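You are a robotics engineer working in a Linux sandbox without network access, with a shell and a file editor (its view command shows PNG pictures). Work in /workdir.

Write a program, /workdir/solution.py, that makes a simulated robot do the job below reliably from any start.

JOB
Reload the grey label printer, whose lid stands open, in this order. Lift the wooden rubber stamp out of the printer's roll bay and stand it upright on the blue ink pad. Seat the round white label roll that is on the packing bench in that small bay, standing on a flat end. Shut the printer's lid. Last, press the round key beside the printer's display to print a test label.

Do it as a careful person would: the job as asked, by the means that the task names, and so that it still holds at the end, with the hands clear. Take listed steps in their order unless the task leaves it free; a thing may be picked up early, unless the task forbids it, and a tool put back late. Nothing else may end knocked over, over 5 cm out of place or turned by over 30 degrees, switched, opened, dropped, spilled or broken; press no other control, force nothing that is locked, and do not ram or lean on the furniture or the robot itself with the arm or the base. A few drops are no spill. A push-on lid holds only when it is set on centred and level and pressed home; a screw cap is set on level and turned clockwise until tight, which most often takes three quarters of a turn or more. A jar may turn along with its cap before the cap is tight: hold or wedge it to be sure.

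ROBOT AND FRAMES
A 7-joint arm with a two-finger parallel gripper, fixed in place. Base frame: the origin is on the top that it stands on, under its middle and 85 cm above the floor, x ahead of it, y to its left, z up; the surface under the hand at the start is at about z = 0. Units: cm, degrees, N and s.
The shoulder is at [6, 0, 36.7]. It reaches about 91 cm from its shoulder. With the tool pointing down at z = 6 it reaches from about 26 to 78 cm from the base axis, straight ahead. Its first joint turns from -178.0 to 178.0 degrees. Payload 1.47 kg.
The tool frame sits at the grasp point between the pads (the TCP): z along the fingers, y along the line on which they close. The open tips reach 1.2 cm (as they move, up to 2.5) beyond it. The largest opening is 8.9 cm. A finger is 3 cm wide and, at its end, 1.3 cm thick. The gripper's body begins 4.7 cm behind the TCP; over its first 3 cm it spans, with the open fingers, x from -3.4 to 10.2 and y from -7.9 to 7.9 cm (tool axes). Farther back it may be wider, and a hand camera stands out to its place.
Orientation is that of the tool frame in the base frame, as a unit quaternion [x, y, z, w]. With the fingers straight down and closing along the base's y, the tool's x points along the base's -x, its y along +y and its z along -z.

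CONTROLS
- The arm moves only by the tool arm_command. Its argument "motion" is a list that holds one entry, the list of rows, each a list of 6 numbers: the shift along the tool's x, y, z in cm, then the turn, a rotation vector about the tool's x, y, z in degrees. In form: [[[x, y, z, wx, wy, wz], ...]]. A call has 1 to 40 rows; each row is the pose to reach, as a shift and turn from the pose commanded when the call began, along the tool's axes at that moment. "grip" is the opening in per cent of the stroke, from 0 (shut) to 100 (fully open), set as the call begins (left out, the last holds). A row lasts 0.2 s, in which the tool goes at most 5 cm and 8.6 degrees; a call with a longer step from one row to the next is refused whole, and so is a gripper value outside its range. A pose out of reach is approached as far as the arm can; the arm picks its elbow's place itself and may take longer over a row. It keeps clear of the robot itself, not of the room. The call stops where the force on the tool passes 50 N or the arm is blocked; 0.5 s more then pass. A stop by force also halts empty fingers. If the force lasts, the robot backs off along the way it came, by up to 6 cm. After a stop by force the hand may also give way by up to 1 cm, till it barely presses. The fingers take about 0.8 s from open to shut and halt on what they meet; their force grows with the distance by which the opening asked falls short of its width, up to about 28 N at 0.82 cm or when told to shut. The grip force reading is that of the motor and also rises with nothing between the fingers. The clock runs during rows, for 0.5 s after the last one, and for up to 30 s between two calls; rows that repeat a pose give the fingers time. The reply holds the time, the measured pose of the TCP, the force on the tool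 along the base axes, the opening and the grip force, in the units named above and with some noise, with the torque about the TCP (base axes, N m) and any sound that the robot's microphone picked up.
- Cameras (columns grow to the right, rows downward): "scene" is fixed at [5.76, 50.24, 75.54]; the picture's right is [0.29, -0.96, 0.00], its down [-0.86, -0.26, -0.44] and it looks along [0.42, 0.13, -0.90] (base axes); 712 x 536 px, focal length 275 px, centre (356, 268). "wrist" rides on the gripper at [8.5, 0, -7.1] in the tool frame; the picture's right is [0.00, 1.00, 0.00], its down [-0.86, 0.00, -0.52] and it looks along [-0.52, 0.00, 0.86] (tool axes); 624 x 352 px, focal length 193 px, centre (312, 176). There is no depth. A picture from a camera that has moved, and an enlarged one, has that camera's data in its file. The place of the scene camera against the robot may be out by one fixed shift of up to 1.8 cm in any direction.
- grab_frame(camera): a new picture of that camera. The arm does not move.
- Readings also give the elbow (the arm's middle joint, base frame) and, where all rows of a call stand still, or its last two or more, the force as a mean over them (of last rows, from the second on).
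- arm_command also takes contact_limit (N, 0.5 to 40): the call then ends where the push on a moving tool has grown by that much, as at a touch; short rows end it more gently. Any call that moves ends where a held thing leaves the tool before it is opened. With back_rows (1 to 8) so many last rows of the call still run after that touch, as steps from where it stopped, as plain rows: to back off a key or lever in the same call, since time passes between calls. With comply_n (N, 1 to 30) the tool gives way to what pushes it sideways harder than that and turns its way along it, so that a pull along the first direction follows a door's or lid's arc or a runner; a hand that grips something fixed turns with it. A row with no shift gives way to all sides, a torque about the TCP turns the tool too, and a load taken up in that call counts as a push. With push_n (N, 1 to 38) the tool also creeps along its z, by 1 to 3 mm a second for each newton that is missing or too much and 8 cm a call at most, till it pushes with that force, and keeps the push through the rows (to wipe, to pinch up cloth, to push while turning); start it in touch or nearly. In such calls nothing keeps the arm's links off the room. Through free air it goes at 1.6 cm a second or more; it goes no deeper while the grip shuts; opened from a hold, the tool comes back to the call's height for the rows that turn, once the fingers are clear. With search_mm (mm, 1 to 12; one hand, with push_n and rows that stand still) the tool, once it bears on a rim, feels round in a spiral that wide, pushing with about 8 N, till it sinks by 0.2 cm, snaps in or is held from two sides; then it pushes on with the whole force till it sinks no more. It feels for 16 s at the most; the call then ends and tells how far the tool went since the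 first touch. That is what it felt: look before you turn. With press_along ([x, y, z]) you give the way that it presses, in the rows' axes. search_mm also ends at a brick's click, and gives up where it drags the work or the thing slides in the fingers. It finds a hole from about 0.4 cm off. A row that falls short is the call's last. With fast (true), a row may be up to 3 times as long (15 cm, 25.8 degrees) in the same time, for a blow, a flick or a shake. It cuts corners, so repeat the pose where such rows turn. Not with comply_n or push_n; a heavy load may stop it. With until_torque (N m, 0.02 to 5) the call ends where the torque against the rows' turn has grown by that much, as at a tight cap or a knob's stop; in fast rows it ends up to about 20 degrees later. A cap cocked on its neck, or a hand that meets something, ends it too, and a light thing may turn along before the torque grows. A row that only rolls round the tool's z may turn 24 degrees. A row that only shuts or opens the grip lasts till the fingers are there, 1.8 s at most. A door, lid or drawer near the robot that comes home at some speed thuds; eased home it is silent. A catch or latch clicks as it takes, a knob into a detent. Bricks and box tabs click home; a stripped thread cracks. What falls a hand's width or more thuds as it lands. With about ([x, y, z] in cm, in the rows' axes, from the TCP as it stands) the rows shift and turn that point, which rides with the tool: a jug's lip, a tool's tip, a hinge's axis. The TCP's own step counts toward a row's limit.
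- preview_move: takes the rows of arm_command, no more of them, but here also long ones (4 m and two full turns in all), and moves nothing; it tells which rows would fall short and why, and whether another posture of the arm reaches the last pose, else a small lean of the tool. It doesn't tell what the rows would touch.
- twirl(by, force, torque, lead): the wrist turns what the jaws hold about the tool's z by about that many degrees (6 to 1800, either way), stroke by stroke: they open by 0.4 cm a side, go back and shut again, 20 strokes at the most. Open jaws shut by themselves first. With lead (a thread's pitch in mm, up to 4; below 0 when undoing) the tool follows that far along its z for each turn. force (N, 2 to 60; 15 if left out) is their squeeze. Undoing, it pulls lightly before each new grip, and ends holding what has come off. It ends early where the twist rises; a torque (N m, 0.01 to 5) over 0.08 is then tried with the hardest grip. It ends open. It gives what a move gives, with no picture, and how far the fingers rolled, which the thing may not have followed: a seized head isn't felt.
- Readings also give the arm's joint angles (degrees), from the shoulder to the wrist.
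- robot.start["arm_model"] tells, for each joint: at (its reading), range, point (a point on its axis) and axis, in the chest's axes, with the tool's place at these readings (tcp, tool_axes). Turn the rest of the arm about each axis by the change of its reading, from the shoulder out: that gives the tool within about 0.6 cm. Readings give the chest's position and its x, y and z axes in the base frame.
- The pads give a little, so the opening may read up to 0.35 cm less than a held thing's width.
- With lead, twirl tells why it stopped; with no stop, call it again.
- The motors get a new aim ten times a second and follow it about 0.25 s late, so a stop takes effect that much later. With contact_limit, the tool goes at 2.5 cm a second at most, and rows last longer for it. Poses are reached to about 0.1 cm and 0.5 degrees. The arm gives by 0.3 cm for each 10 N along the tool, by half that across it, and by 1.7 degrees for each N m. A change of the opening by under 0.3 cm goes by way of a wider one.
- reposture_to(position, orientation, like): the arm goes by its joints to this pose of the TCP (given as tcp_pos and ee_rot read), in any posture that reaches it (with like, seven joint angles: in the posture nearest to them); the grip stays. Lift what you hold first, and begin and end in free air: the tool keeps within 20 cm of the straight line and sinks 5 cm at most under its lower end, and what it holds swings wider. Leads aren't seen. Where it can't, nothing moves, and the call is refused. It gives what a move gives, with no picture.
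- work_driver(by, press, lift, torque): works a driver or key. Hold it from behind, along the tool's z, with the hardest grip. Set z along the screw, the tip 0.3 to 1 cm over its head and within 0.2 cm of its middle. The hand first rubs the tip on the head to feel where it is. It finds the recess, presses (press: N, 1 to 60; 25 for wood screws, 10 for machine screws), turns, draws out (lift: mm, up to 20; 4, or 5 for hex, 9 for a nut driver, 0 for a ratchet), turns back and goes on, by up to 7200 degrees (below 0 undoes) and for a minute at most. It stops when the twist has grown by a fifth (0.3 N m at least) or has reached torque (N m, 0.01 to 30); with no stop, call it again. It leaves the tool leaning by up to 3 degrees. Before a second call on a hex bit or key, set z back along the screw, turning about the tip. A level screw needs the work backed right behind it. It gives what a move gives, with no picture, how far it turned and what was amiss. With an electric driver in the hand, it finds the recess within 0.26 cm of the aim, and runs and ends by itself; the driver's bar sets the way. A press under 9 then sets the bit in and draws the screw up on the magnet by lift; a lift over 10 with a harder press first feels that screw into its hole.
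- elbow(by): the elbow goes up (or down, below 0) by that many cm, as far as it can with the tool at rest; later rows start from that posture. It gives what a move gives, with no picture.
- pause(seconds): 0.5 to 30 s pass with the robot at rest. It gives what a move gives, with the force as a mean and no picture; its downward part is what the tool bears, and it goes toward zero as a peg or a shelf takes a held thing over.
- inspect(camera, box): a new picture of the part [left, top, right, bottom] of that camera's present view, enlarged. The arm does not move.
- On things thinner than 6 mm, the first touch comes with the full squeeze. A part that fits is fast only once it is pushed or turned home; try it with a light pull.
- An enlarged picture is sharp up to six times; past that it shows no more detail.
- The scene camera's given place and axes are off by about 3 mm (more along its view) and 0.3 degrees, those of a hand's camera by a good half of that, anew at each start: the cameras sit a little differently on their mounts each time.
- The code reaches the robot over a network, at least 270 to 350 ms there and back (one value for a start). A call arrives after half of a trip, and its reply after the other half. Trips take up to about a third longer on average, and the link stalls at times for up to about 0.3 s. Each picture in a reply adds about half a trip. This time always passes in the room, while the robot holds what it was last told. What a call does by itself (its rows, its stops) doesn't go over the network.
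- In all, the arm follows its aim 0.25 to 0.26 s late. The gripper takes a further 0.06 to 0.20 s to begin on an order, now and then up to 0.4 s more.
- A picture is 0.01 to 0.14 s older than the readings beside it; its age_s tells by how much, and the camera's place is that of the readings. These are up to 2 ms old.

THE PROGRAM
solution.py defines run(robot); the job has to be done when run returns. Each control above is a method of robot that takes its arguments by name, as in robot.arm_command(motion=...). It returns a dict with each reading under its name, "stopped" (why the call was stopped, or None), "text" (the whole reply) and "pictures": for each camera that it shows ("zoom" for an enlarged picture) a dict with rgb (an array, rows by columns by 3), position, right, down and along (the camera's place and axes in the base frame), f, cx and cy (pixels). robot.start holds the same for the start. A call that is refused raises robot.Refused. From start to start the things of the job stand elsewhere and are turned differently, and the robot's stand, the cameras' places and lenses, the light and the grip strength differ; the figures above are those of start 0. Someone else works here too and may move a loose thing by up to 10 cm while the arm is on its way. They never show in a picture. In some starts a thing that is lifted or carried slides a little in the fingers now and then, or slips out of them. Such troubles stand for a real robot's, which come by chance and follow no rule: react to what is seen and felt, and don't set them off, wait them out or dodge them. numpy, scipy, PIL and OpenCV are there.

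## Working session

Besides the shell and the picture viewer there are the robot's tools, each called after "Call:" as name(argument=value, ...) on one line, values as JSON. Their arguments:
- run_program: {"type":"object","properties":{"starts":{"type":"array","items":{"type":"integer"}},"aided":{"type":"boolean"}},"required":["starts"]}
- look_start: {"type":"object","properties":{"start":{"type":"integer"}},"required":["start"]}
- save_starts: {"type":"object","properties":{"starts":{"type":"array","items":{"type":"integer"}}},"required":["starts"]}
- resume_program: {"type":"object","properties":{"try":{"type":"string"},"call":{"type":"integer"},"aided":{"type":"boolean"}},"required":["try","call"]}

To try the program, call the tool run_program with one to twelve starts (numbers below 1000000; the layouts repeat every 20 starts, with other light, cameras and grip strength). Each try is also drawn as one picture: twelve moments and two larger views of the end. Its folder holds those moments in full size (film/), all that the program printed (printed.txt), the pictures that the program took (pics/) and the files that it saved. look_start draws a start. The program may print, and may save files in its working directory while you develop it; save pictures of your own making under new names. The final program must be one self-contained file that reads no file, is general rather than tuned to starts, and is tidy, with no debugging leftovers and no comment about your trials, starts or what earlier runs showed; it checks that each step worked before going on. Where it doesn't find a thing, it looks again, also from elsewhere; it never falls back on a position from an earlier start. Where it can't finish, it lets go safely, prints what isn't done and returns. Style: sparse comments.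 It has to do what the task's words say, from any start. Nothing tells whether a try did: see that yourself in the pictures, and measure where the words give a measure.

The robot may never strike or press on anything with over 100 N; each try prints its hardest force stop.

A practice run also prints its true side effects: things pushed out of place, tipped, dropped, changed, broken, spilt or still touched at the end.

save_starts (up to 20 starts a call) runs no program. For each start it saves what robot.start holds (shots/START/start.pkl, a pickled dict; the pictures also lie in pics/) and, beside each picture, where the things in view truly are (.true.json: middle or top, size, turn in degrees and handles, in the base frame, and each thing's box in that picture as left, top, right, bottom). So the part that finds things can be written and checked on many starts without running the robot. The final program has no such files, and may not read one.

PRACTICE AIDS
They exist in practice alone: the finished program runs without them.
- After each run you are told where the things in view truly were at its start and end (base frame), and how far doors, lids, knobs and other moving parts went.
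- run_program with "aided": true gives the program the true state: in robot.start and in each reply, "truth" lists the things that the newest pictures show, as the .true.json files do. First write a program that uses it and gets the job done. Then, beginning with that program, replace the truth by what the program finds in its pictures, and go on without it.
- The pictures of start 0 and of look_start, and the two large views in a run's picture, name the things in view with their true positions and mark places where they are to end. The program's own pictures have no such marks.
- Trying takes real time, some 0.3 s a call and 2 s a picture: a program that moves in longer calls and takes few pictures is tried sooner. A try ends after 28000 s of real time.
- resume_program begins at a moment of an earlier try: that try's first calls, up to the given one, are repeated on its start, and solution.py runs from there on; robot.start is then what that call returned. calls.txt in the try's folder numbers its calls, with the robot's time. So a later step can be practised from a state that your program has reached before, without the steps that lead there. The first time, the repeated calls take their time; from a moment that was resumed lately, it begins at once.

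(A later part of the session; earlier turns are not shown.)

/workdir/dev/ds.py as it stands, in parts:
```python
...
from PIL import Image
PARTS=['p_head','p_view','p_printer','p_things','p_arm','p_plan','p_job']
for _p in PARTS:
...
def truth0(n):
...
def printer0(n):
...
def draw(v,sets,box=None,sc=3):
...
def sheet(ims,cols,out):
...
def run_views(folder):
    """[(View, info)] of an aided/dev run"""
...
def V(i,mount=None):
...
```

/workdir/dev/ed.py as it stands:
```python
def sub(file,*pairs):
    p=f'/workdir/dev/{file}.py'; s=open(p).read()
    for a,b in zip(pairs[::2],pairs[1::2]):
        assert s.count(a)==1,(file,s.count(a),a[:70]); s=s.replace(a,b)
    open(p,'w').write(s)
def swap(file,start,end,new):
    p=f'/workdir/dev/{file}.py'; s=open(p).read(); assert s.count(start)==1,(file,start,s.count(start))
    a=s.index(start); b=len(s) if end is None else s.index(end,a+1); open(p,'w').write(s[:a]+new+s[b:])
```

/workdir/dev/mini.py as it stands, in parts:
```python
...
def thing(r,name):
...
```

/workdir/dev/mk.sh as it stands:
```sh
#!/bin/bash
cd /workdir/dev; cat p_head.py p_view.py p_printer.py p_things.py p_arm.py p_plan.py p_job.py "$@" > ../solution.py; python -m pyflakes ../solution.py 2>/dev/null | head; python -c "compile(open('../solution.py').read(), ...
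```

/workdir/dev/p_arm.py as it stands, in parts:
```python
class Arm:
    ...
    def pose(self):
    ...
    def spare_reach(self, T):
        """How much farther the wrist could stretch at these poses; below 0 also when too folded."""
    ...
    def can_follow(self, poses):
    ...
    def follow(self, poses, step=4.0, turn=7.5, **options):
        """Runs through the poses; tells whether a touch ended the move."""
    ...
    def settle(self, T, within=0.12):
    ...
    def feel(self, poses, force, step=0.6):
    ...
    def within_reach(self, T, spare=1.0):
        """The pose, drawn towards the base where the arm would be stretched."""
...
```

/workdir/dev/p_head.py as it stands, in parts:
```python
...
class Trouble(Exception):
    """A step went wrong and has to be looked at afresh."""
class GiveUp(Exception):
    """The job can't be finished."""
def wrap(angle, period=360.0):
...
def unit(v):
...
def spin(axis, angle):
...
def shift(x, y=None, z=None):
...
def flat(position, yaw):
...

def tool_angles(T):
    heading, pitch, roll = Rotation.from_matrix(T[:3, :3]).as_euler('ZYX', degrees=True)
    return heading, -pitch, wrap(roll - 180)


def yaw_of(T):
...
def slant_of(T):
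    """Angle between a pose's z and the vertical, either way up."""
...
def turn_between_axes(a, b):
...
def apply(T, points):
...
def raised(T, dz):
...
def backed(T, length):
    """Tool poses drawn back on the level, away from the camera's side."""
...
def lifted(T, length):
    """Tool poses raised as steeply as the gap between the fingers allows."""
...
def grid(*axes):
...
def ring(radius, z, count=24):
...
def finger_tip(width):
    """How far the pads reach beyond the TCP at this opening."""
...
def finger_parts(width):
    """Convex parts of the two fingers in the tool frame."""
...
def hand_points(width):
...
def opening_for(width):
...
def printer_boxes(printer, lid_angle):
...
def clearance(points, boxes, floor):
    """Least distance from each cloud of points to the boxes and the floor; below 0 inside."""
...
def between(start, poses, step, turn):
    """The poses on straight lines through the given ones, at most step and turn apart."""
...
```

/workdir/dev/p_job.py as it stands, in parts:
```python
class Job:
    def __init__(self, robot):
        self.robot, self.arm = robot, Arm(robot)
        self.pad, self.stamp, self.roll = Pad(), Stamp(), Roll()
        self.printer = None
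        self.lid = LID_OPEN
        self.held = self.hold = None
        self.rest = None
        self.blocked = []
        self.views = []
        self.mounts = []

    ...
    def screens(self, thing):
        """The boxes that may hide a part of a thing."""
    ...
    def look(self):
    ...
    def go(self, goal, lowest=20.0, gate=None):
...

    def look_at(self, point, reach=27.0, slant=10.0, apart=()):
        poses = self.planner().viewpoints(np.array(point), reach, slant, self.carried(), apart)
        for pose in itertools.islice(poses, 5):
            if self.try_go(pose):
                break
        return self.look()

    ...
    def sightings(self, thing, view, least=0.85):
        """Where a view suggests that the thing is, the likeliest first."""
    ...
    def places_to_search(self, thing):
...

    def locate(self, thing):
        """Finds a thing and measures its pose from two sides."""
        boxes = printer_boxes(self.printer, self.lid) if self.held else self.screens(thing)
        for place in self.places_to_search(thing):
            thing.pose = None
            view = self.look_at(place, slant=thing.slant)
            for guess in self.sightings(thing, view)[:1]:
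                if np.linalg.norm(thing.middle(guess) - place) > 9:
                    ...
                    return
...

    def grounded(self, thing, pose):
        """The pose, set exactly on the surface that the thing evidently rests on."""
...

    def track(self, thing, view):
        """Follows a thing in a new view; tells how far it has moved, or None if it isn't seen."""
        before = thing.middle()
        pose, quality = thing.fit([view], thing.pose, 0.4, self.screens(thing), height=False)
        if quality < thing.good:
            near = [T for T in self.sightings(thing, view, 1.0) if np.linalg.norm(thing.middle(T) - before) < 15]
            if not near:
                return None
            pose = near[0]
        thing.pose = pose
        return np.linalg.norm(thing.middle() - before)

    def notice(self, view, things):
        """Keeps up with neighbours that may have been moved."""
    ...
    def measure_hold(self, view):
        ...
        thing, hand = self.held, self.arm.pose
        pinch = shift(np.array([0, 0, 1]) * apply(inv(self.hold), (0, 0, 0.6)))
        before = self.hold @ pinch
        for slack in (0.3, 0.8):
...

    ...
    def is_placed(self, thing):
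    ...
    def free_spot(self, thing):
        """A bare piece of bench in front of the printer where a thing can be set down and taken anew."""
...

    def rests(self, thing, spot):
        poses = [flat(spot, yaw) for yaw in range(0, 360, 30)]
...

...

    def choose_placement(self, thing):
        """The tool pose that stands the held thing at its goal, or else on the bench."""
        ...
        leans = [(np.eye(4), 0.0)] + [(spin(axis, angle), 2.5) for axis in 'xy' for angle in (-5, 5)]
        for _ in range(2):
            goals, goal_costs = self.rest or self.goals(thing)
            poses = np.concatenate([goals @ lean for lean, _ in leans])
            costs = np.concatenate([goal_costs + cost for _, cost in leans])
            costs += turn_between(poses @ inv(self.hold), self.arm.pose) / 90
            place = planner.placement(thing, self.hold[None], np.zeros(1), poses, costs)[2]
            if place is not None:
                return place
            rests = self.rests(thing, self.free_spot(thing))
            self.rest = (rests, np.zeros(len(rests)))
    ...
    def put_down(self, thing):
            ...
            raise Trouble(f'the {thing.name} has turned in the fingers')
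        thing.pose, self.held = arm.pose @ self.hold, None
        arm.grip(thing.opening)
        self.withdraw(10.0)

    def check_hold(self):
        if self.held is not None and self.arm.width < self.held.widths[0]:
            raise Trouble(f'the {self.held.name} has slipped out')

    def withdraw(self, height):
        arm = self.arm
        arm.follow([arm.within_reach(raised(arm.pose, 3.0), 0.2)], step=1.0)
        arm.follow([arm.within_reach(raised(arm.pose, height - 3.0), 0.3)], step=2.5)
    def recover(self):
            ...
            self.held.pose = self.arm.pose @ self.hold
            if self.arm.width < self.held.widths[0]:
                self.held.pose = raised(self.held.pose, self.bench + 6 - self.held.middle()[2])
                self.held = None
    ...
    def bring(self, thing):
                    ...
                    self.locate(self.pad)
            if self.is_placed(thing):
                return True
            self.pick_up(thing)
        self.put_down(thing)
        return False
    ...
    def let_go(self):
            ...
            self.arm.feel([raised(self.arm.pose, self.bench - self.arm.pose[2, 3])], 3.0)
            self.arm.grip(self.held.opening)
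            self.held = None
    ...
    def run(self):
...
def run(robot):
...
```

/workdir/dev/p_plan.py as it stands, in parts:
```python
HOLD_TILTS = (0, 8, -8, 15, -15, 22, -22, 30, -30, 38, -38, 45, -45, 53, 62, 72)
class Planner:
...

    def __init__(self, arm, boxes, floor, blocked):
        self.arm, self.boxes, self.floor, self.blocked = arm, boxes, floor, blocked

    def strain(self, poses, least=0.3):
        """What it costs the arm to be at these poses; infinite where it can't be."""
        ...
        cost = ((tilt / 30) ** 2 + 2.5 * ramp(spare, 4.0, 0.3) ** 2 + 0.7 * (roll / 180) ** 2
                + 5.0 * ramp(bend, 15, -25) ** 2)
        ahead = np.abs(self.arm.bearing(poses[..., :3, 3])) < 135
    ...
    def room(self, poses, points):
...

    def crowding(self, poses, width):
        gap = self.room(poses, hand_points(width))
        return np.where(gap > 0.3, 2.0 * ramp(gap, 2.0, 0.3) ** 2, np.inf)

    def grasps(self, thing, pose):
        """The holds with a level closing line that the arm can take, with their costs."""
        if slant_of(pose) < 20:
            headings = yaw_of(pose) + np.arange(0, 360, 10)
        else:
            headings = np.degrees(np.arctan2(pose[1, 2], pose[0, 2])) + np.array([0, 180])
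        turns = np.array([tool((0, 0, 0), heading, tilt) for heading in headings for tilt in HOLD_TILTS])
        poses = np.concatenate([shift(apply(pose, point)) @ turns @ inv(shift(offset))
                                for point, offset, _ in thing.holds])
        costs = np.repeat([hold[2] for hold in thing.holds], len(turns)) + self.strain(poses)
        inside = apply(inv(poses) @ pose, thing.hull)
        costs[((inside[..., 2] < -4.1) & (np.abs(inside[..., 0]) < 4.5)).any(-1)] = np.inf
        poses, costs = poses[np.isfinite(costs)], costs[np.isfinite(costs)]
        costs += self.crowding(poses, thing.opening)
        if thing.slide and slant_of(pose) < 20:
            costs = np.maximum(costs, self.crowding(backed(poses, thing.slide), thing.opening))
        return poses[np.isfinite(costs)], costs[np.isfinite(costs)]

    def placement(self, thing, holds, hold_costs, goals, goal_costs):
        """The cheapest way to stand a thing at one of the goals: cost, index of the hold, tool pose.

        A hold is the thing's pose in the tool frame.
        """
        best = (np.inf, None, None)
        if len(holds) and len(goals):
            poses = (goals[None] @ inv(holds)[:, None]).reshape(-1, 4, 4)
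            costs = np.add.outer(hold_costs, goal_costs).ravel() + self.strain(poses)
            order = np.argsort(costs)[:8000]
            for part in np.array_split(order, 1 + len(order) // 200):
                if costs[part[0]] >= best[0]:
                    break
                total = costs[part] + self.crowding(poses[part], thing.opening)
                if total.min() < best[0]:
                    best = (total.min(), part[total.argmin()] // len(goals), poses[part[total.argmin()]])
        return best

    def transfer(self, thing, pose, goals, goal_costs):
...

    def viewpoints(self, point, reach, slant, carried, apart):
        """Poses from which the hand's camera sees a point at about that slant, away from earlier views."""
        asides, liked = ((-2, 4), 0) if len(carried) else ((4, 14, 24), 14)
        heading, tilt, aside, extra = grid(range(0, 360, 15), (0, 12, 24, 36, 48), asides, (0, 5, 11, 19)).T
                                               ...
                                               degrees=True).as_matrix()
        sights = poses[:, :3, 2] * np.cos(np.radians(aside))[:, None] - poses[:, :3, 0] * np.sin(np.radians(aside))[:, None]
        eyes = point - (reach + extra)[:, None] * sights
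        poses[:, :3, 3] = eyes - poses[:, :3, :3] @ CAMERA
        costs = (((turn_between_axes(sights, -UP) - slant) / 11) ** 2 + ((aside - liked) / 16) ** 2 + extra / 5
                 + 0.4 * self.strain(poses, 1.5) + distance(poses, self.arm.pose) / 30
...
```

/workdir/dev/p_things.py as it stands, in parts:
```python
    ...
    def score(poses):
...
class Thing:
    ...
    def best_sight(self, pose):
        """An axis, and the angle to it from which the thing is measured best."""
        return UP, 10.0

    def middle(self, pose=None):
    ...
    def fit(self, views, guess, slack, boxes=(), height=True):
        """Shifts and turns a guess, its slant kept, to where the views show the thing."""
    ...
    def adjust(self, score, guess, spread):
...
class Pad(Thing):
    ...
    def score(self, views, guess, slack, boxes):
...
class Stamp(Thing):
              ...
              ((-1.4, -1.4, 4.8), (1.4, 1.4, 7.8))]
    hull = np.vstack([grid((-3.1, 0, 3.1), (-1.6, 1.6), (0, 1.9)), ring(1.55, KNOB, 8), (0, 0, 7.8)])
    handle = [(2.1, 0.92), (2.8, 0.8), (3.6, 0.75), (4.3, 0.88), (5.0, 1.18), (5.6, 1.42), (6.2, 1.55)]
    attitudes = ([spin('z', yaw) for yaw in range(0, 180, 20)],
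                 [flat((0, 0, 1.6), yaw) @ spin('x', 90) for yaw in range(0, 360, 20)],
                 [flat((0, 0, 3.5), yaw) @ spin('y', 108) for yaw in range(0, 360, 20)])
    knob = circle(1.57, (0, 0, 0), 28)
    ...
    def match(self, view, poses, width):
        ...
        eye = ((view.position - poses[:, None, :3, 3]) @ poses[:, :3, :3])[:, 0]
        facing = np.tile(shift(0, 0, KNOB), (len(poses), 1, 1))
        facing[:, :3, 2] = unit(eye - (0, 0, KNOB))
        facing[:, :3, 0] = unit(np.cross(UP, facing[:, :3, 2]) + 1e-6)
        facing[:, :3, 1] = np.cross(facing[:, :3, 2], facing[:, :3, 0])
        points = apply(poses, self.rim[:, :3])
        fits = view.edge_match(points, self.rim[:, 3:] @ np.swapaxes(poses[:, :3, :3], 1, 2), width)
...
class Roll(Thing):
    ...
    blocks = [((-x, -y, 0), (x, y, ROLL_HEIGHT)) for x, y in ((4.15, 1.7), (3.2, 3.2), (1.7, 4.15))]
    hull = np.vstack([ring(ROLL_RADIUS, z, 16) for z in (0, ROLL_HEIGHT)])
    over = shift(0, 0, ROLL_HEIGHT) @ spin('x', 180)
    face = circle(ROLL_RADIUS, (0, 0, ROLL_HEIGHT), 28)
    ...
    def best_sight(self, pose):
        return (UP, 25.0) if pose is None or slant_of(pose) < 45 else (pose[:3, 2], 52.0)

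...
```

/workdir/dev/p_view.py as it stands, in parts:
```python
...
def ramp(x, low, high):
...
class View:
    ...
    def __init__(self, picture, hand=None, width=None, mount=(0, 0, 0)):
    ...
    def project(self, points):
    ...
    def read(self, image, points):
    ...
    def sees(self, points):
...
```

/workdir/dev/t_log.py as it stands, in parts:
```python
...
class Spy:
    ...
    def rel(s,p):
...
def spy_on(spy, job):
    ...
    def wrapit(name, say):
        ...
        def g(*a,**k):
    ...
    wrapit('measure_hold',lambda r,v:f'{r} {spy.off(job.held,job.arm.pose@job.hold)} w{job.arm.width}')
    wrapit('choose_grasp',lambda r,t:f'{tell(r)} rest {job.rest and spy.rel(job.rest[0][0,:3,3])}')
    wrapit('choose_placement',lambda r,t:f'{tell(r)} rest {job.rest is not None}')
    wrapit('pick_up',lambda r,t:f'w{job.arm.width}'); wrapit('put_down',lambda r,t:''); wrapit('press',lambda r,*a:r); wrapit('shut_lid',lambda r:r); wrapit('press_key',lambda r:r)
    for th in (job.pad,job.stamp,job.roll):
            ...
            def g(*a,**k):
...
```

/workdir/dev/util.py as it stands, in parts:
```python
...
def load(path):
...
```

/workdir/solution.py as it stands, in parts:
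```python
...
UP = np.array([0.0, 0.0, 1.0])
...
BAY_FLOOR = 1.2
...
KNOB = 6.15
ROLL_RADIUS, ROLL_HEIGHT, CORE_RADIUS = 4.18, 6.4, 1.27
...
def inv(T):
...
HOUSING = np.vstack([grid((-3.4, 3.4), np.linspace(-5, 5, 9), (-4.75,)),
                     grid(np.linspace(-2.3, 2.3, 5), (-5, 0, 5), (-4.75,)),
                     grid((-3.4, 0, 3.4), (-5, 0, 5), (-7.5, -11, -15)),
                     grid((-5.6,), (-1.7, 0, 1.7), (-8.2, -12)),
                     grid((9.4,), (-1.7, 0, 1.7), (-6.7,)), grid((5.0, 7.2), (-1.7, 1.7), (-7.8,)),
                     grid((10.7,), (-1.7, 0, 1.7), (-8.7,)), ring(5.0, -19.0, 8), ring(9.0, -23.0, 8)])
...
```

```bash
cd /workdir/dev && cat > e1.py <<'EOF'
exec(open('/workdir/dev/ed.py').read())
sub('p_things',
"""    hull = np.vstack([grid((-3.1, 0, 3.1), (-1.6, 1.6), (0, 1.9)), ring(1.55, KNOB, 8), (0, 0, 7.8)])
    handle = [(2.1, 0.92), (2.8, 0.8), (3.6, 0.75), (4.3, 0.88), (5.0, 1.18), (5.6, 1.42), (6.2, 1.55)]
""",
"""    handle = [(2.1, 0.92), (2.8, 0.8), (3.6, 0.75), (4.3, 0.88), (5.0, 1.18), (5.6, 1.42), (6.2, 1.55)]
    hull = np.vstack([grid(np.linspace(-3.1, 3.1, 5), (-1.6, 0, 1.6), (0, 1.9)), ring(1.1, 7.3, 8), (0, 0, 7.8)]
                     + [ring(radius, z, 8) for z, radius in handle[2::2]])
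""",
"for z in (0, ROLL_HEIGHT)])\n    over","for z in np.linspace(0, ROLL_HEIGHT, 4)])\n    over")
swap('p_plan',"    def crowding(","    def viewpoints(",'''    def crowding(self, poses, width):
        """What it costs to have the hand so near other things, both open round that width and shut on it."""
        points = apply(poses, np.vstack([HOUSING] + finger_parts(opening_for(width)) + finger_parts(width)[::4]))
        gap, heights = clearance(points, self.boxes, -np.inf), points[..., 2] - self.floor
        cost = 2.0 * ramp(gap, 2.0, 0.3) ** 2 + 2.5 * ramp(heights[..., :len(HOUSING)].min(-1), 8.0, 2.0) ** 2
        return np.where((gap > self.margin) & (heights.min(-1) > 0.2), cost, np.inf)

    def grasps(self, thing, pose, grip):
        """The poses in which the arm can take a thing by that grip, with their costs."""
        upright, tip = slant_of(pose) < 20, finger_tip(grip.width)
        if grip.line is None:
            lines = np.vstack([ring(1, np.tan(np.radians(skew)), 36) for skew in ((0,) if upright else thing.skews)])
        else:
            lines = np.outer((1, -1), grip.line)
        lines = unit(lines) @ pose[:3, :3].T
        lines = lines[np.abs(lines[:, 2]) < 0.8]
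        steepest = frames(lines, unit(lines[:, 2:] * lines - UP))
        turns = (steepest[:, None] @ [spin('y', tilt) for tilt in HOLD_TILTS]).reshape(-1, 1, 4, 4)
        aside, depth = grid(grip.asides, grip.depths).T
        offsets = [shift(x, 0, z - tip) for x, z in zip(aside, depth)]
        poses = (shift(apply(pose, grip.point)) @ turns @ offsets).reshape(-1, 4, 4)
        costs = np.tile(grip.cost + 0.5 * np.abs(aside) + 0.3 * (depth.max() - depth) + (depth < 0.9), len(turns))
        costs += self.strain(poses)
        x, y, z = np.moveaxis(apply(inv(poses) @ pose, thing.hull), -1, 0)
        in_the_way = (z < -4.1) & (np.abs(x) < 4.5) | (z < tip) & (np.abs(x) < 1.6) & (np.abs(y) > grip.width / 2 + 0.4)
        possible = np.isfinite(costs) & ~in_the_way.any(-1)
        poses, costs = poses[possible], costs[possible]
        crowding = self.crowding(poses, grip.width)
        if not upright:
            crowding = np.maximum(crowding, self.crowding(lifted(poses, 3.0), grip.width))
        elif thing.slide:
            crowding = np.clip(self.crowding(backed(poses, thing.slide), grip.width), crowding, crowding + 2.0)
        return poses[np.isfinite(crowding)], (costs + crowding)[np.isfinite(crowding)]

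    def placement(self, grip, holds, hold_costs, goals, goal_costs, limit=np.inf):
        """The cheapest way to put a thing at one of the goals: cost, index of the hold, tool pose.

        A hold is the thing's pose in the tool frame.
        """
        best = (limit, None, None)
        if len(holds) and len(goals):
            # How far the tool would tilt rules out most pairs before any pose is worked out.
            tilts = np.degrees(np.arccos(np.clip(-holds[:, 2, :3] @ goals[:, 2, :3].T, -1, 1)))
            least = np.add.outer(hold_costs, goal_costs) + np.where(tilts < 80, (tilts / 30) ** 2, np.inf)
            which, where = np.nonzero(least < limit)
            poses = goals[where] @ inv(holds)[which]
            costs = hold_costs[which] + goal_costs[where] + self.strain(poses)
            order = np.argsort(costs)[:8000]
            for part in np.array_split(order, 1 + len(order) // 200):
                if not len(part) or costs[part[0]] >= best[0]:
                    break
                total = costs[part] + self.crowding(poses[part], grip.width)
                if total.min() < best[0]:
                    best = (total.min(), which[part[total.argmin()]], poses[part[total.argmin()]])
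        return best

    def transfer(self, thing, pose, goals, goal_costs):
        """The cheapest way to take a thing so that it can be put at a goal: cost, tool pose, grip."""
        best = (np.inf, None, None)
        for grip in thing.grips:
            if grip.cost < best[0] and (grip.line is None or slant_of(pose) > 20):
                grasps, costs = self.grasps(thing, pose, grip)
                cost, index, _ = self.placement(grip, inv(grasps) @ pose, costs, goals, goal_costs, best[0])
                if index is not None:
                    best = (cost, grasps[index], grip)
        return best

''')
sub('p_plan',
"""    def __init__(self, arm, boxes, floor, blocked):
        self.arm, self.boxes, self.floor, self.blocked = arm, boxes, floor, blocked
""",
"""    def __init__(self, arm, boxes, floor, blocked):
        self.arm, self.boxes, self.floor, self.blocked = arm, boxes, floor, blocked
        self.margin = 0.3
""",
'''    def viewpoints(self, point, reach, slant, carried, apart):
        """Poses from which the hand's camera sees a point at about that slant, away from earlier views."""
''','''    def viewpoints(self, point, reach, sight, carried, apart):
        """Poses from which the hand's camera sees a point at about that angle to an axis, away from earlier views."""
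        axis, angle = sight
''',
"""        sights = poses[:, :3, 2] * np.cos(np.radians(aside))[:, None] - poses[:, :3, 0] * np.sin(np.radians(aside))[:, None]
""","""        sights = (poses[:, :3, 2] * np.cos(np.radians(aside))[:, None]
                  - poses[:, :3, 0] * np.sin(np.radians(aside))[:, None])
        slants = np.degrees(np.arccos(np.minimum(np.abs(sights @ axis), 1)))
""",
"(((turn_between_axes(sights, -UP) - slant) / 11) ** 2","(((slants - angle) / 11) ** 2")
sub('p_head',"def tool_angles(T):",'''def frames(ys, zs):
    T = np.tile(np.eye(4), (len(ys), 1, 1))
    T[:, :3, :3] = np.stack([np.cross(ys, zs), ys, zs], -1)
    return T


def tool_angles(T):''')
sub('p_things',"""        facing = np.tile(shift(0, 0, KNOB), (len(poses), 1, 1))
        facing[:, :3, 2] = unit(eye - (0, 0, KNOB))
        facing[:, :3, 0] = unit(np.cross(UP, facing[:, :3, 2]) + 1e-6)
        facing[:, :3, 1] = np.cross(facing[:, :3, 2], facing[:, :3, 0])
""","""        towards = unit(eye - (0, 0, KNOB))
        facing = shift(0, 0, KNOB) @ frames(unit(np.cross(UP, towards) + 1e-6), towards)
""")
sub('p_job',
"        self.held = self.hold = None\n","        self.held = self.hold = self.grip = None\n",
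"def look_at(self, point, reach=27.0, slant=10.0, apart=()):","def look_at(self, point, reach=27.0, sight=(UP, 10.0), apart=()):",
"viewpoints(np.array(point), reach, slant,","viewpoints(np.array(point), reach, sight,",
"""        pose, quality = thing.fit([view], thing.pose, 0.4, self.screens(thing), height=False)
        if quality < thing.good:
            near = [T for T in self.sightings(thing, view, 1.0) if np.linalg.norm(thing.middle(T) - before) < 15]
            if not near:
                return None
""","""        pose, quality = thing.fit([view], thing.pose, 0.4, self.screens(thing), height=False)
        if quality < thing.good:
            if quality > 0.72 * thing.good and np.linalg.norm(thing.middle(pose) - before) < 0.8:
                return 0.0
            near = [T for T in self.sightings(thing, view, 1.0) if np.linalg.norm(thing.middle(T) - before) < 15]
            if not near:
                return None
""",
"        pinch = shift(np.array([0, 0, 1]) * apply(inv(self.hold), (0, 0, 0.6)))\n",
"        pinch = shift(self.grip.point)\n")
swap('p_job',"    def rests(","    def choose_placement(",'''    def rests(self, thing, spot, upright=True):
        """The poses in which a thing can stand, or else lie, on a spot."""
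        if not upright:
            return np.array([shift(spot - thing.middle(T) * (1, 1, 0)) @ T for T in thing.attitudes[1]])
        poses = [flat(spot, yaw) for yaw in range(0, 360, 30)]
        return np.array(poses + [T @ thing.over for T in poses] if thing is self.roll else poses)

    def choose_grasp(self, thing):
        """The tool pose and grip to take; where no hold suits both ends, the thing gets a rest on the bench between."""
        planner, goals = self.planner(thing), self.goals(thing)
        best, self.rest = planner.transfer(thing, thing.pose, *goals), None
        if best[0] > 4.5:
            spot = self.free_spot(thing)
            standing = self.rests(thing, spot)
            onward = [planner.transfer(thing, T, *goals)[0] for T in standing[:1 if thing is self.roll else 6]]
            options = [(standing, np.resize(onward, len(standing)) + 1.5)]
            if best[0] > 14 and slant_of(thing.pose) > 20:
                lying = self.rests(thing, spot, upright=False)
                options.append((lying, 4 + np.array([planner.transfer(thing, T, *options[0])[0] for T in lying])))
            for planner.margin in (0.3, -0.1):
                for rest in options:
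                    other = planner.transfer(thing, thing.pose, *rest)
                    if other[0] < best[0]:
                        best, self.rest = other, rest
                if np.isfinite(best[0]):
                    break
        return best[1:]

    def pick_up(self, thing, grasp, grip):
        arm, opening = self.arm, opening_for(grip.width)
        slide = thing.slide if slant_of(thing.pose) < 20 else 0.0
        if not np.isfinite(self.planner(thing).crowding(backed(grasp, slide), grip.width)):
            slide = 0.0
        arm.grip(opening)
        self.go(arm.within_reach(lifted(backed(grasp, slide), 8), 0.3))
        before, view = thing.middle(), self.look()
        moved = self.track(thing, view)
        if moved is None or moved > 1.5:
            raise Trouble(f'the {thing.name} is no longer where it was')
        self.notice(view, [other for other in (self.pad, self.stamp, self.roll) if other is not thing])
        grasp = shift(thing.middle() - before) @ grasp
        approach = [lifted(backed(grasp, slide), 4), backed(grasp, slide), grasp]
        if self.planner(thing).room(np.array(approach), hand_points(opening)).min() < -0.3:
            raise Trouble(f'something has come too near the {thing.name}')
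        if not arm.can_follow(approach):
            self.blocked.append(grasp)
            raise Trouble(f'the arm cannot take that hold on the {thing.name}')
        arm.follow(approach[:1], step=2.0)
        arm.settle(approach[0])
        if arm.feel(approach[1:], 6):
            x, _, z = apply(inv(arm.pose) @ thing.pose, grip.point)
            if abs(x) > 1.3 or finger_tip(grip.width) - z < 0.35:
                self.blocked += [grasp, grasp @ spin('z', 180)]
                raise Trouble(f'the hand touched something on its way to the {thing.name}')
        moved = self.track(thing, self.look())
        if moved is not None and moved > 1.3:
            raise Trouble(f'the {thing.name} is not between the fingers')
        hold = inv(arm.pose) @ thing.pose
        arm.grip(0)
        if not -0.9 < arm.width - grip.width < 0.45:
            arm.grip(opening)
            raise Trouble(f'the fingers missed the {thing.name}')
        self.held, self.hold, self.grip = thing, shift(0, -apply(hold, grip.point)[1], 0) @ hold, grip
        thing.set_down = False
        arm.follow([arm.within_reach(lifted(arm.pose, 2), 0.3)], step=0.7)

''')
sub('p_job',
"planner.placement(thing, self.hold[None]","planner.placement(self.grip, self.hold[None]",
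"""        for _ in range(2):
            goals, goal_costs = self.rest or self.goals(thing)
""","""        for upright in (True, False, None):
            goals, goal_costs = self.rest or self.goals(thing)
""",
"rests = self.rests(thing, self.free_spot(thing))","rests = self.rests(thing, self.free_spot(thing), upright)",
"""        thing.pose, self.held = arm.pose @ self.hold, None
        arm.grip(thing.opening)
""","""        thing.pose, thing.set_down, self.held = arm.pose @ self.hold, True, None
        arm.grip(opening_for(self.grip.width))
""",
"""        if self.held is not None and self.arm.width < self.held.widths[0]:
            raise""","""        if self.has_lost_load():
            raise""",
"    def check_hold(self):\n","""    def has_lost_load(self):
        return self.held is not None and self.arm.width < 0.4 * self.grip.width

    def check_hold(self):
""",
"            if self.arm.width < self.held.widths[0]:\n","            if self.has_lost_load():\n",
"arm.within_reach(raised(arm.pose, 3.0), 0.2)","arm.within_reach(lifted(arm.pose, 3.0), 0.2)",
"self.arm.grip(self.held.opening)","self.arm.grip(opening_for(self.grip.width))",
"""            if self.is_placed(thing):
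                return True
            self.pick_up(thing)
""","""            if self.is_placed(thing) and thing.set_down:
                return True
            grasp, grip = self.choose_grasp(thing)
            if grasp is None:
                if self.is_placed(thing):
                    return True
                raise GiveUp(f'no hold on the {thing.name} can be reached')
            self.pick_up(thing, grasp, grip)
""")
EOF
python e1.py && grep -n "slant=\|\.slant\|\.opening\|\.widths\|\.holds" p_*.py
```

```text
p_job.py:150:            view = self.look_at(place, slant=thing.slant)
p_job.py:153:                    view = self.look_at(thing.middle(guess), slant=thing.slant)
p_job.py:154:                views = [view, self.look_at(thing.middle(guess), slant=thing.slant + 3, apart=[view])]
```

```bash
cd /workdir/dev && cat > e2.py <<'EOF'
exec(open('/workdir/dev/ed.py').read())
swap('p_job',"    def locate(","    def grounded(",'''    def measure(self, thing, guess, view=None):
        """Checks a guess from two sides, for one of which the given view may serve; gives the pose or None."""
        boxes = printer_boxes(self.printer, self.lid) if self.held else self.screens(thing)
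        views, guesses = [] if view is None else [view], [guess]
        while len(views) < 2:
            views.append(self.look_at(thing.middle(guess), sight=thing.best_sight(guess), apart=views))
            guesses += [pose for pose in self.sightings(thing, views[-1])
                        if np.linalg.norm(thing.middle(pose) - thing.middle(guess)) < 6]
        pose, quality = max((thing.fit(views, T, 0.7, boxes, thing is not self.pad) for T in guesses),
                            key=lambda f: f[1])
        if thing is not self.pad:
            free = thing.adjust(thing.score(views, pose, 0.3, boxes), pose, (0.3, 0.3, 0.3, 8, 8, 3))
            if free[1] > quality + 0.025:
                pose, quality = free
            pose = self.grounded(thing, pose)
        return pose if quality > thing.good else None

    def locate(self, thing):
        """Searches for a thing until its pose is measured."""
        sight, mistaken = thing.best_sight(np.eye(4)), []
        for place in self.places_to_search(thing):
            thing.pose = None
            view = self.look_at(place, sight=sight)
            for guess in [pose for pose in self.sightings(thing, view)
                          if sum(np.linalg.norm(thing.middle(pose) - point) < 4 for point in mistaken) < 2][:1]:
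                serves = np.linalg.norm(thing.middle(guess) - place) < 9 and thing.best_sight(guess)[1] == sight[1]
                thing.pose = self.measure(thing, guess, view if serves else None)
                if thing.pose is not None:
                    return
                mistaken.append(thing.middle(guess))
        raise GiveUp(f'the {thing.name} was not found')

''')
sub('p_things',"return (UP, 25.0) if pose is None or slant_of(pose) < 45 else (pose[:3, 2], 52.0)","return (UP, 26.0) if slant_of(pose) < 45 else (pose[:3, 2], 52.0)",
"        return UP, 10.0\n","        return UP, 11.0\n")
sub('p_job',"            for planner.margin in (0.3, -0.1):\n","            for margin in (0.3, -0.1):\n                planner.margin = margin\n",
"abs(x) > 1.3 or","abs(x) > 1.15 or")
sub('t_log',"lambda r,t:f'{tell(r)} rest {job.rest and","lambda r,t:f'{tell(r[0])} grip {r[1] and r[1].width} rest {job.rest and",
"wrapit('pick_up',lambda r,t:","wrapit('measure',lambda r,t,g,v=None:f'{t.name} guess {spy.rel(t.middle(g))} slant {slant_of(g):.0f} -> {r is not None} q{t.q:.2f}'); wrapit('pick_up',lambda r,*a:")
EOF
python e2.py && ./mk.sh t_log.py && cat > o1.py <<'EOF'
exec(open('/workdir/dev/ds.py').read())
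class R:
    def __init__(s,n): s.start=pickle.load(open(f'/workdir/shots/{n}/start.pkl','rb'))
def mkjob(n):
    j=Job(R(n)); j.printer=printer0(n); t=truth0(n)
    j.pad.pose=flat(t['ink pad']['top'],t['ink pad']['yaw']); s=t['rubber stamp']; j.stamp.pose=flat(np.array(s['centre'])-[0,0,3.9],s['yaw']); j.roll.pose=shift(np.array(t['label roll']['centre'])-[0,0,3.2]); return j
def tell(j,T):
    if T is None: return '-'
    h,t,l=tool_angles(T); return f'{np.round(apply(inv(j.printer),T[:3,3]),1)} h{wrap(h-yaw_of(j.printer)):.0f} t{t:.0f} l{l:.0f} s{j.arm.spare_reach(T):.1f}'
if __name__=='__main__':
  for n in range(20):
    j=mkjob(n); o=f'{n}'
    for th in (j.stamp,j.roll):
        t=time.time(); c=j.planner(th).transfer(th,th.pose,*j.goals(th))[0]; g,gr=j.choose_grasp(th); o+=f' | {c:.1f} {tell(j,g)} rest {j.rest is not None} {time.time()-t:.1f}s'
        j.stamp.pose=j.pad.pose.copy()
    print(o)
EOF
python o1.py
```

```text
1703 ../solution.py
0 | 0.8 [-0.1 -0.2  8.4] h60 t15 l0 s17.3 rest False 1.0s | 1.2 [  3.9 -44.3   5.6] h-5 t-0 l0 s22.2 rest False 2.0s
1 | 0.4 [-0.  -0.   7.6] h-70 t-0 l0 s8.1 rest False 0.6s | 1.2 [ 21.7 -43.1   5.6] h5 t-0 l0 s4.6 rest False 1.6s
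2 | 0.8 [-0.1 -0.3  8.4] h60 t15 l0 s17.3 rest False 0.7s | 1.2 [  5.3 -33.2   5.6] h5 t-0 l0 s20.4 rest False 2.1s
3 | 0.4 [0.  0.  7.6] h-70 t-0 l0 s8.8 rest False 0.6s | 1.2 [ -4.4 -42.1   5.6] h10 t-0 l0 s15.8 rest False 1.7s
4 | 1.1 [ 0.  -0.1  7.6] h130 t15 l0 s8.2 rest False 0.6s | 1.2 [ 14.2 -37.7   5.6] h5 t-0 l0 s11.7 rest False 1.8s
5 | 0.4 [ 0.  -0.   7.6] h-70 t-0 l0 s11.5 rest False 0.7s | 1.2 [ -3.7 -49.3   5.6] h-15 t-0 l0 s19.1 rest False 1.5s
6 | 1.0 [ 0.2 -0.3  8.4] h120 t15 l0 s12.4 rest False 0.7s | 1.2 [ 15.7 -22.5   5.6] h15 t-0 l0 s8.1 rest False 1.8s
7 | 6.1 [0.  0.  7.6] h-70 t-0 l0 s20.7 rest True 3.7s | 2.6 [-16.1 -38.2   5.5] h-80 t15 l0 s4.2 rest False 1.1s
8 | 0.3 [ 0.  -0.   7.6] h-70 t-0 l0 s11.5 rest False 0.7s | 1.3 [ -9.2 -40.8   5.6] h-5 t-0 l0 s12.6 rest False 2.0s
9 | 0.3 [0.  0.  7.6] h-70 t-0 l0 s8.8 rest False 0.7s | 1.5 [-12.  -44.6   5.6] h0 t-0 l0 s8.0 rest False 1.8s
10 | 4.6 [ 0.1 -0.5  8.3] h100 t30 l0 s18.6 rest False 3.8s | 1.3 [  9.1 -36.5   5.6] h10 t-0 l0 s23.0 rest False 2.5s
11 | 0.4 [0.  0.  7.6] h-70 t-0 l0 s8.8 rest False 0.7s | 1.2 [ 13.  -50.2   5.6] h0 t-0 l0 s14.9 rest False 2.6s
12 | 4.0 [ 0.2 -0.3  8.3] h120 t22 l0 s17.3 rest False 0.7s | 2.1 [-16.5 -39.8   5.6] h-70 t8 l0 s4.0 rest False 1.4s
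13 | 0.3 [-0.   0.   7.6] h-70 t-0 l0 s8.1 rest False 0.7s | 1.2 [ -0.5 -52.9   5.6] h-5 t-0 l0 s22.0 rest False 2.3s
14 | 1.1 [-0.1 -0.   7.6] h40 t15 l0 s14.6 rest False 0.7s | 1.2 [ -1.4 -31.9   5.6] h20 t-0 l0 s20.8 rest False 2.4s
15 | 6.4 [0.  0.  7.6] h-70 t-0 l0 s20.7 rest True 3.6s | 2.9 [ -8.8 -38.    5.5] h-70 t15 l0 s2.7 rest False 0.8s
16 | 1.5 [ 0.1 -0.   7.6] h140 t15 l0 s11.7 rest False 0.8s | 1.3 [ 15.2 -31.9   5.6] h10 t-0 l0 s16.1 rest False 2.1s
17 | 2.6 [ 0.1 -0.1  7.6] h150 t22 l0 s7.7 rest False 0.6s | 1.2 [ 11.4 -37.1   5.6] h5 t-0 l0 s14.9 rest False 2.3s
18 | 5.6 [ 0.3 -0.8  8.8] h110 t30 l0 s18.1 rest False 3.9s | 1.2 [ 11.5 -50.3   5.6] h-5 t-0 l0 s19.1 rest False 2.1s
19 | 5.9 [-0.   0.   7.6] h-70 t-0 l0 s8.1 rest True 3.6s | 1.2 [ 11.6 -44.5   5.6] h5 t-0 l0 s14.7 rest False 2.2s
```

```bash
cd /workdir/dev && python - <<'EOF'
exec(open('/workdir/dev/ed.py').read())
sub('p_plan',"+ 0.3 * (depth.max() - depth) + (depth < 0.9), len(turns))","+ 0.3 * (depth.max() - depth) + 4 * ramp(depth, 1.2, 0.2),\n                        len(turns))")
EOF
cat > o2.py <<'EOF'
__name__='x'; exec(open('/workdir/dev/o1.py').read())
rng=np.random.default_rng(1)
for kind in sys.argv[1:]:
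  for k in range(8):
    n=int(rng.integers(20)); j=mkjob(n)
    th=j.roll if kind.startswith('roll') else j.stamp
    if th is j.roll: j.stamp.pose=j.pad.pose.copy()
    for _ in range(999):
        att=th.attitudes[2 if 'end' in kind else 1][0]; T=spin('z',rng.uniform(0,360))@att
        p=(rng.uniform(-3,3),rng.uniform(-3,3),BAY_FLOOR) if 'bay' in kind else (rng.uniform(-10,30),rng.uniform(-45,-18),0)
        T=j.printer@shift(p-th.middle(T)*(1,1,0))@T
        if j.planner(th).room(T[None],th.hull)[0]>-0.2 and clearance(apply(T,th.hull)+UP*.5,j.planner(th).boxes,-9)>0.05: break
    th.pose=T; t=time.time(); g,gr=j.choose_grasp(th)
    print(kind,n,np.round(p[:2],0),tell(j,g),gr and gr.width,'rest',j.rest and round(float(slant_of(j.rest[0][0]))),f'{time.time()-t:.1f}s',flush=True)
EOF
(python o2.py stamp stampend roll > o2a.txt &  python o2.py stampbay stampendbay rollbay > o2b.txt; wait); cat o2a.txt o2b.txt
```

```text
stamp 9 [  7. -23.] [ 10.2 -21.5   3.2] h2 t-22 l0 s3.4 3.1 rest 0 33.5s
stamp 10 [ 12. -44.] [ 10.7 -46.2   3.2] h57 t-0 l0 s21.9 6.2 rest 90 25.6s
stamp 17 [ -2. -38.] [ -0.5 -35.4   3.5] h31 t-22 l-10 s19.0 3.1 rest 0 8.8s
stamp 15 [ 28. -25.] [ 24.8 -22.6   4.1] h-7 t38 l0 s1.3 1.9 rest 90 22.7s
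stamp 5 [ -5. -28.] [ -5.9 -24.8   3.2] h116 t-22 l0 s18.9 3.1 rest 0 8.7s
stamp 10 [ 15. -20.] [ 11.1 -20.6   3.2] h170 t-22 l0 s21.3 3.1 rest 0 25.9s
stamp 8 [  8. -43.] [  7.7 -39.9   3.4] h-80 t45 l0 s16.8 3.1 rest None 7.6s
stamp 0 [ 17. -24.] [ 14.6 -24.7   3.5] h-131 t-22 l10 s17.4 3.1 rest 0 29.2s
stampend 17 [ -2. -43.] [ -1.3 -45.9   2.8] h109 t62 l0 s9.6 3.1 rest 0 33.0s
stampend 3 [ 24. -21.] - None rest None 28.4s
stampend 6 [-10. -28.] [-10.1 -24.7   3.5] h99 t-30 l0 s19.6 3.1 rest None 31.2s
stampend 9 [ 16. -23.] [ 16.  -20.2   3.4] h97 t-38 l-4 s1.6 3.1 rest None 26.5s
stampend 19 [  9. -21.] - None rest None 28.9s
stampend 19 [ 27. -23.] [ 25.2 -26.2   3.1] h93 t61 l-13 s2.0 3.1 rest None 31.5s
stampend 9 [ -0. -24.] [ -1.6 -27.    3.4] h-102 t-38 l-4 s16.8 3.1 rest None 34.5s
stampend 17 [ 23. -43.] [ 20.9 -43.7   7.3] h-0 t36 l-22 s15.8 1.9 rest 90 32.7s
roll 15 [ 16. -33.] [ 16.5 -31.    4.2] h-112 t52 l16 s1.5 8.25 rest 0 4.6s
roll 16 [ 15. -23.] [ 16.8 -24.8   4.2] h-48 t-30 l0 s6.3 8.25 rest 0 4.7s
roll 5 [  0. -43.] [  0.4 -40.7   4.2] h-92 t53 l0 s18.7 8.25 rest 0 3.1s
roll 6 [ 21. -26.] [ 20.6 -28.5   4.2] h-87 t-38 l0 s3.9 8.25 rest 0 3.7s
roll 15 [  7. -27.] [  5.2 -25.4   4.2] h-50 t29 l12 s10.6 8.25 rest 0 3.4s
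roll 2 [ 13. -22.] [ 11.2 -21.7   4.2] h-16 t30 l0 s19.7 8.25 rest 0 5.1s
roll 13 [  8. -35.] [  6.4 -33.3   4.2] h131 t-30 l0 s22.0 8.25 rest 0 4.2s
roll 14 [ -2. -37.] [ -0.1 -35.9   4.2] h40 t-38 l0 s11.3 8.25 rest 0 4.8s
stampbay 9 [-0.  2.] - None rest None 33.2s
stampbay 10 [ 0. -1.] - None rest None 28.4s
stampbay 9 [-1. -0.] [ 1.  -2.9  5.7] h90 t-0 l0 s9.9 1.9 rest 90 35.3s
stampbay 15 [3. 1.] - None rest None 28.3s
stampbay 5 [-2.  3.] - None rest None 29.9s
stampbay 10 [-2.  1.] - None rest None 25.9s
stampbay 9 [2. 0.] [-0.1 -2.9  5.7] h-86 t-0 l0 s10.7 1.9 rest 90 31.0s
stampbay 15 [ 2. -2.] [1.1 0.6 4.5] h-66 t-0 l9 s19.8 3.1 rest 90 25.5s
stampendbay 10 [-1. -3.] - None rest None 27.5s
stampendbay 16 [-2.  1.] [-3.7 -0.5  8.5] h-155 t-36 l22 s19.4 1.9 rest 90 29.6s
stampendbay 16 [-2. -0.] - None rest None 31.6s
stampendbay 16 [-0.  1.] - None rest None 33.6s
stampendbay 17 [ 1. -2.] - None rest None 33.3s
stampendbay 0 [ 2. -2.] - None rest None 28.2s
stampendbay 2 [-2.  1.] [-2.1 -0.9  8. ] h-111 t-21 l19 s22.8 1.9 rest 90 23.6s
stampendbay 7 [1. 1.] [ 1.2 -0.8  8. ] h-126 t-21 l19 s17.0 1.9 rest 90 10.3s
rollbay 3 [-2. -1.] - None rest None 2.6s
rollbay 8 [ 1. -0.] [ 0.8 -0.7  8.8] h62 t30 l0 s21.0 6.4 rest 90 2.5s
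rollbay 4 [-1. -1.] - None rest None 2.7s
rollbay 11 [2. 2.] - None rest None 2.8s
rollbay 14 [1. 0.] [ 0.2 -1.6  8.2] h60 t-0 l0 s9.8 6.4 rest 90 2.6s
rollbay 11 [2. 0.] [1.5 0.1 9. ] h16 t8 l0 s10.6 6.4 rest 90 2.6s
rollbay 18 [1. 0.] [1.3 0.  9. ] h135 t8 l0 s13.1 6.4 rest 90 2.3s
rollbay 2 [ 3. -1.] - None rest None 2.6s
```

```bash
cd /workdir/dev && python - <<'EOF'
exec(open('/workdir/dev/ed.py').read())
sub('p_plan',"(grip.line is None or slant_of(pose) > 20)","(grip.line is None or slant_of(goals[0]) > 20)",
"""                + 5.0 * ramp(bend, 15, -25) ** 2)""","""                + 5.0 * ramp(bend, 15, -25) ** 2 + 12.0 * ramp(tilt, 50, 80) ** 2)""")
EOF
cat > o3.py <<'EOF'
__name__='x'; exec(open('/workdir/dev/o1.py').read())
import cProfile,pstats
j=mkjob(9); th=j.stamp; T=spin('z',40)@th.attitudes[2][0]; th.pose=j.printer@shift((5,-28,0)-th.middle(T)*(1,1,0))@T
cProfile.run('g=j.choose_grasp(th)','pr'); print(tell(j,g[0]))
pstats.Stats('pr').sort_stats('tottime').print_stats(8)
EOF
python o3.py | cut -c1-150 | grep -v '^$'
```

```text
[  7.5 -26.    3.4] h64 t-38 l8 s1.6
Mon Dec 21 09:39:22 2026    pr
         58211 function calls in 17.092 seconds
   Ordered by: internal time
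   List reduced from 158 to 8 due to restriction <8>
   ncalls  tottime  percall  cumtime  percall filename:lineno(function)
       94   10.065    0.107   12.276    0.131 p_head:193(clearance)
     3220    2.416    0.001    2.416    0.001 {method 'reduce' of 'numpy.ufunc' objects}
      184    1.922    0.010    1.923    0.010 p_head:102(apply)
       35    0.627    0.018    2.084    0.060 p_plan:64(placement)
       35    0.317    0.009   14.953    0.427 p_plan:36(grasps)
       65    0.264    0.004    0.487    0.007 p_arm:47(wrist_bend)
       65    0.236    0.004    0.419    0.006 p_arm:38(spare_reach)
```

```bash
cd /workdir/dev && cat > o4.py <<'EOF'
exec(open('/workdir/dev/ds.py').read())
ro=Roll(); ims=[]
for run,t0 in (('012_start40',112),('012_start43',520)):
    for i in run_views(f'/workdir/runs/{run}'):
        if i['clock']<t0 or i['held']: continue
        v=V(i); t=i['truth']['label roll']; c=np.array(t['centre']); px=v.project(c)
        if v.sees(c[None])<.5 or t['tilt']<45: continue
        t1=time.time(); g=ro.guesses(v,i['printer'][2,3],[]); good=[q for T,q in g if np.linalg.norm(ro.middle(T)-c)<2]; bad=[q for T,q in g if np.linalg.norm(ro.middle(T)-c)>=2]
        print(run[-2:],i['camera'][0],f"{i['clock']:.0f} d{np.linalg.norm(c-v.position):.0f} px{px.round()} good {max(good,default=0):.2f} bad {max(bad,default=0):.2f} {time.time()-t1:.1f}s")
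        if max(good,default=0)<0.4 and i['camera']=='wrist': ims.append(draw(v,[],(c,9),2))
sheet(ims[:12],4,'/workdir/dev/o.png')
EOF
python o4.py
```

```text
40 w 117 d27 px[348. 103.] good 0.44 bad 0.37 1.2s
40 w 122 d44 px[508. 288.] good 0.35 bad 0.37 0.9s
40 s 126 d80 px[465. 387.] good 0.49 bad 0.40 1.6s
40 w 133 d27 px[310. 143.] good 0.00 bad 0.30 1.2s
40 w 141 d34 px[244. 182.] good 0.41 bad 0.30 1.5s
40 s 141 d80 px[465. 387.] good 0.51 bad 0.41 1.1s
40 w 146 d26 px[306. 143.] good 0.51 bad 0.28 1.3s
40 w 151 d45 px[362. 250.] good 0.40 bad 0.38 1.0s
40 w 156 d26 px[304. 150.] good 0.43 bad 0.31 1.1s
40 w 160 d27 px[306. 159.] good 0.36 bad 0.21 0.9s
40 s 160 d80 px[465. 387.] good 0.00 bad 0.40 1.6s
40 w 171 d45 px[525. 211.] good 0.52 bad 0.40 0.5s
40 s 175 d80 px[465. 387.] good 0.00 bad 0.40 1.3s
40 w 181 d28 px[260.  68.] good 0.45 bad 0.33 1.0s
40 s 181 d80 px[465. 387.] good 0.52 bad 0.40 0.7s
40 w 186 d27 px[301. 148.] good 0.42 bad 0.33 0.9s
40 w 191 d45 px[245. 247.] good 0.41 bad 0.27 1.2s
40 w 195 d27 px[313. 149.] good 0.41 bad 0.26 1.2s
40 w 200 d26 px[308. 148.] good 0.21 bad 0.27 0.9s
40 s 200 d80 px[465. 387.] good 0.00 bad 0.42 1.6s
40 w 206 d40 px[516. 184.] good 0.53 bad 0.39 0.5s
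40 w 211 d27 px[309. 151.] good 0.00 bad 0.28 0.9s
40 w 216 d27 px[310. 148.] good 0.43 bad 0.25 1.1s
40 s 216 d80 px[465. 387.] good 0.00 bad 0.41 1.2s
40 w 222 d34 px[497.  32.] good 0.43 bad 0.37 0.9s
40 w 226 d27 px[312. 151.] good 0.38 bad 0.25 0.8s
40 w 231 d27 px[310. 148.] good 0.40 bad 0.32 1.1s
40 s 231 d80 px[465. 387.] good 0.00 bad 0.41 1.4s
43 s 536 d83 px[431. 228.] good 0.00 bad 0.40 1.7s
43 w 542 d40 px[462. 281.] good 0.39 bad 0.40 1.0s
43 w 547 d27 px[309. 152.] good 0.00 bad 0.28 0.9s
43 w 552 d27 px[312. 150.] good 0.45 bad 0.29 1.2s
43 w 560 d71 px[490. 240.] good 0.42 bad 0.47 1.3s
43 w 568 d27 px[310. 153.] good 0.00 bad 0.32 1.0s
43 w 572 d27 px[313. 152.] good 0.41 bad 0.29 1.0s
43 w 578 d38 px[502. 170.] good 0.57 bad 0.38 0.6s
43 w 582 d27 px[311. 152.] good 0.46 bad 0.23 1.1s
43 w 587 d27 px[311. 151.] good 0.00 bad 0.34 1.2s
43 s 587 d83 px[431. 228.] good 0.00 bad 0.40 1.8s
43 w 597 d38 px[497. 245.] good 0.56 bad 0.42 0.5s
43 w 619 d41 px[469.  51.] good 0.42 bad 0.35 1.3s
43 s 619 d83 px[431. 228.] good 0.00 bad 0.40 1.9s
43 w 627 d40 px[461. 282.] good 0.37 bad 0.39 0.9s
43 w 631 d27 px[309. 151.] good 0.00 bad 0.26 0.9s
43 w 636 d26 px[311. 150.] good 0.44 bad 0.32 1.0s
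43 w 644 d71 px[491. 242.] good 0.00 bad 0.47 1.0s
43 w 651 d27 px[313. 153.] good 0.39 bad 0.29 1.1s
43 w 656 d27 px[313. 150.] good 0.44 bad 0.33 1.2s
```

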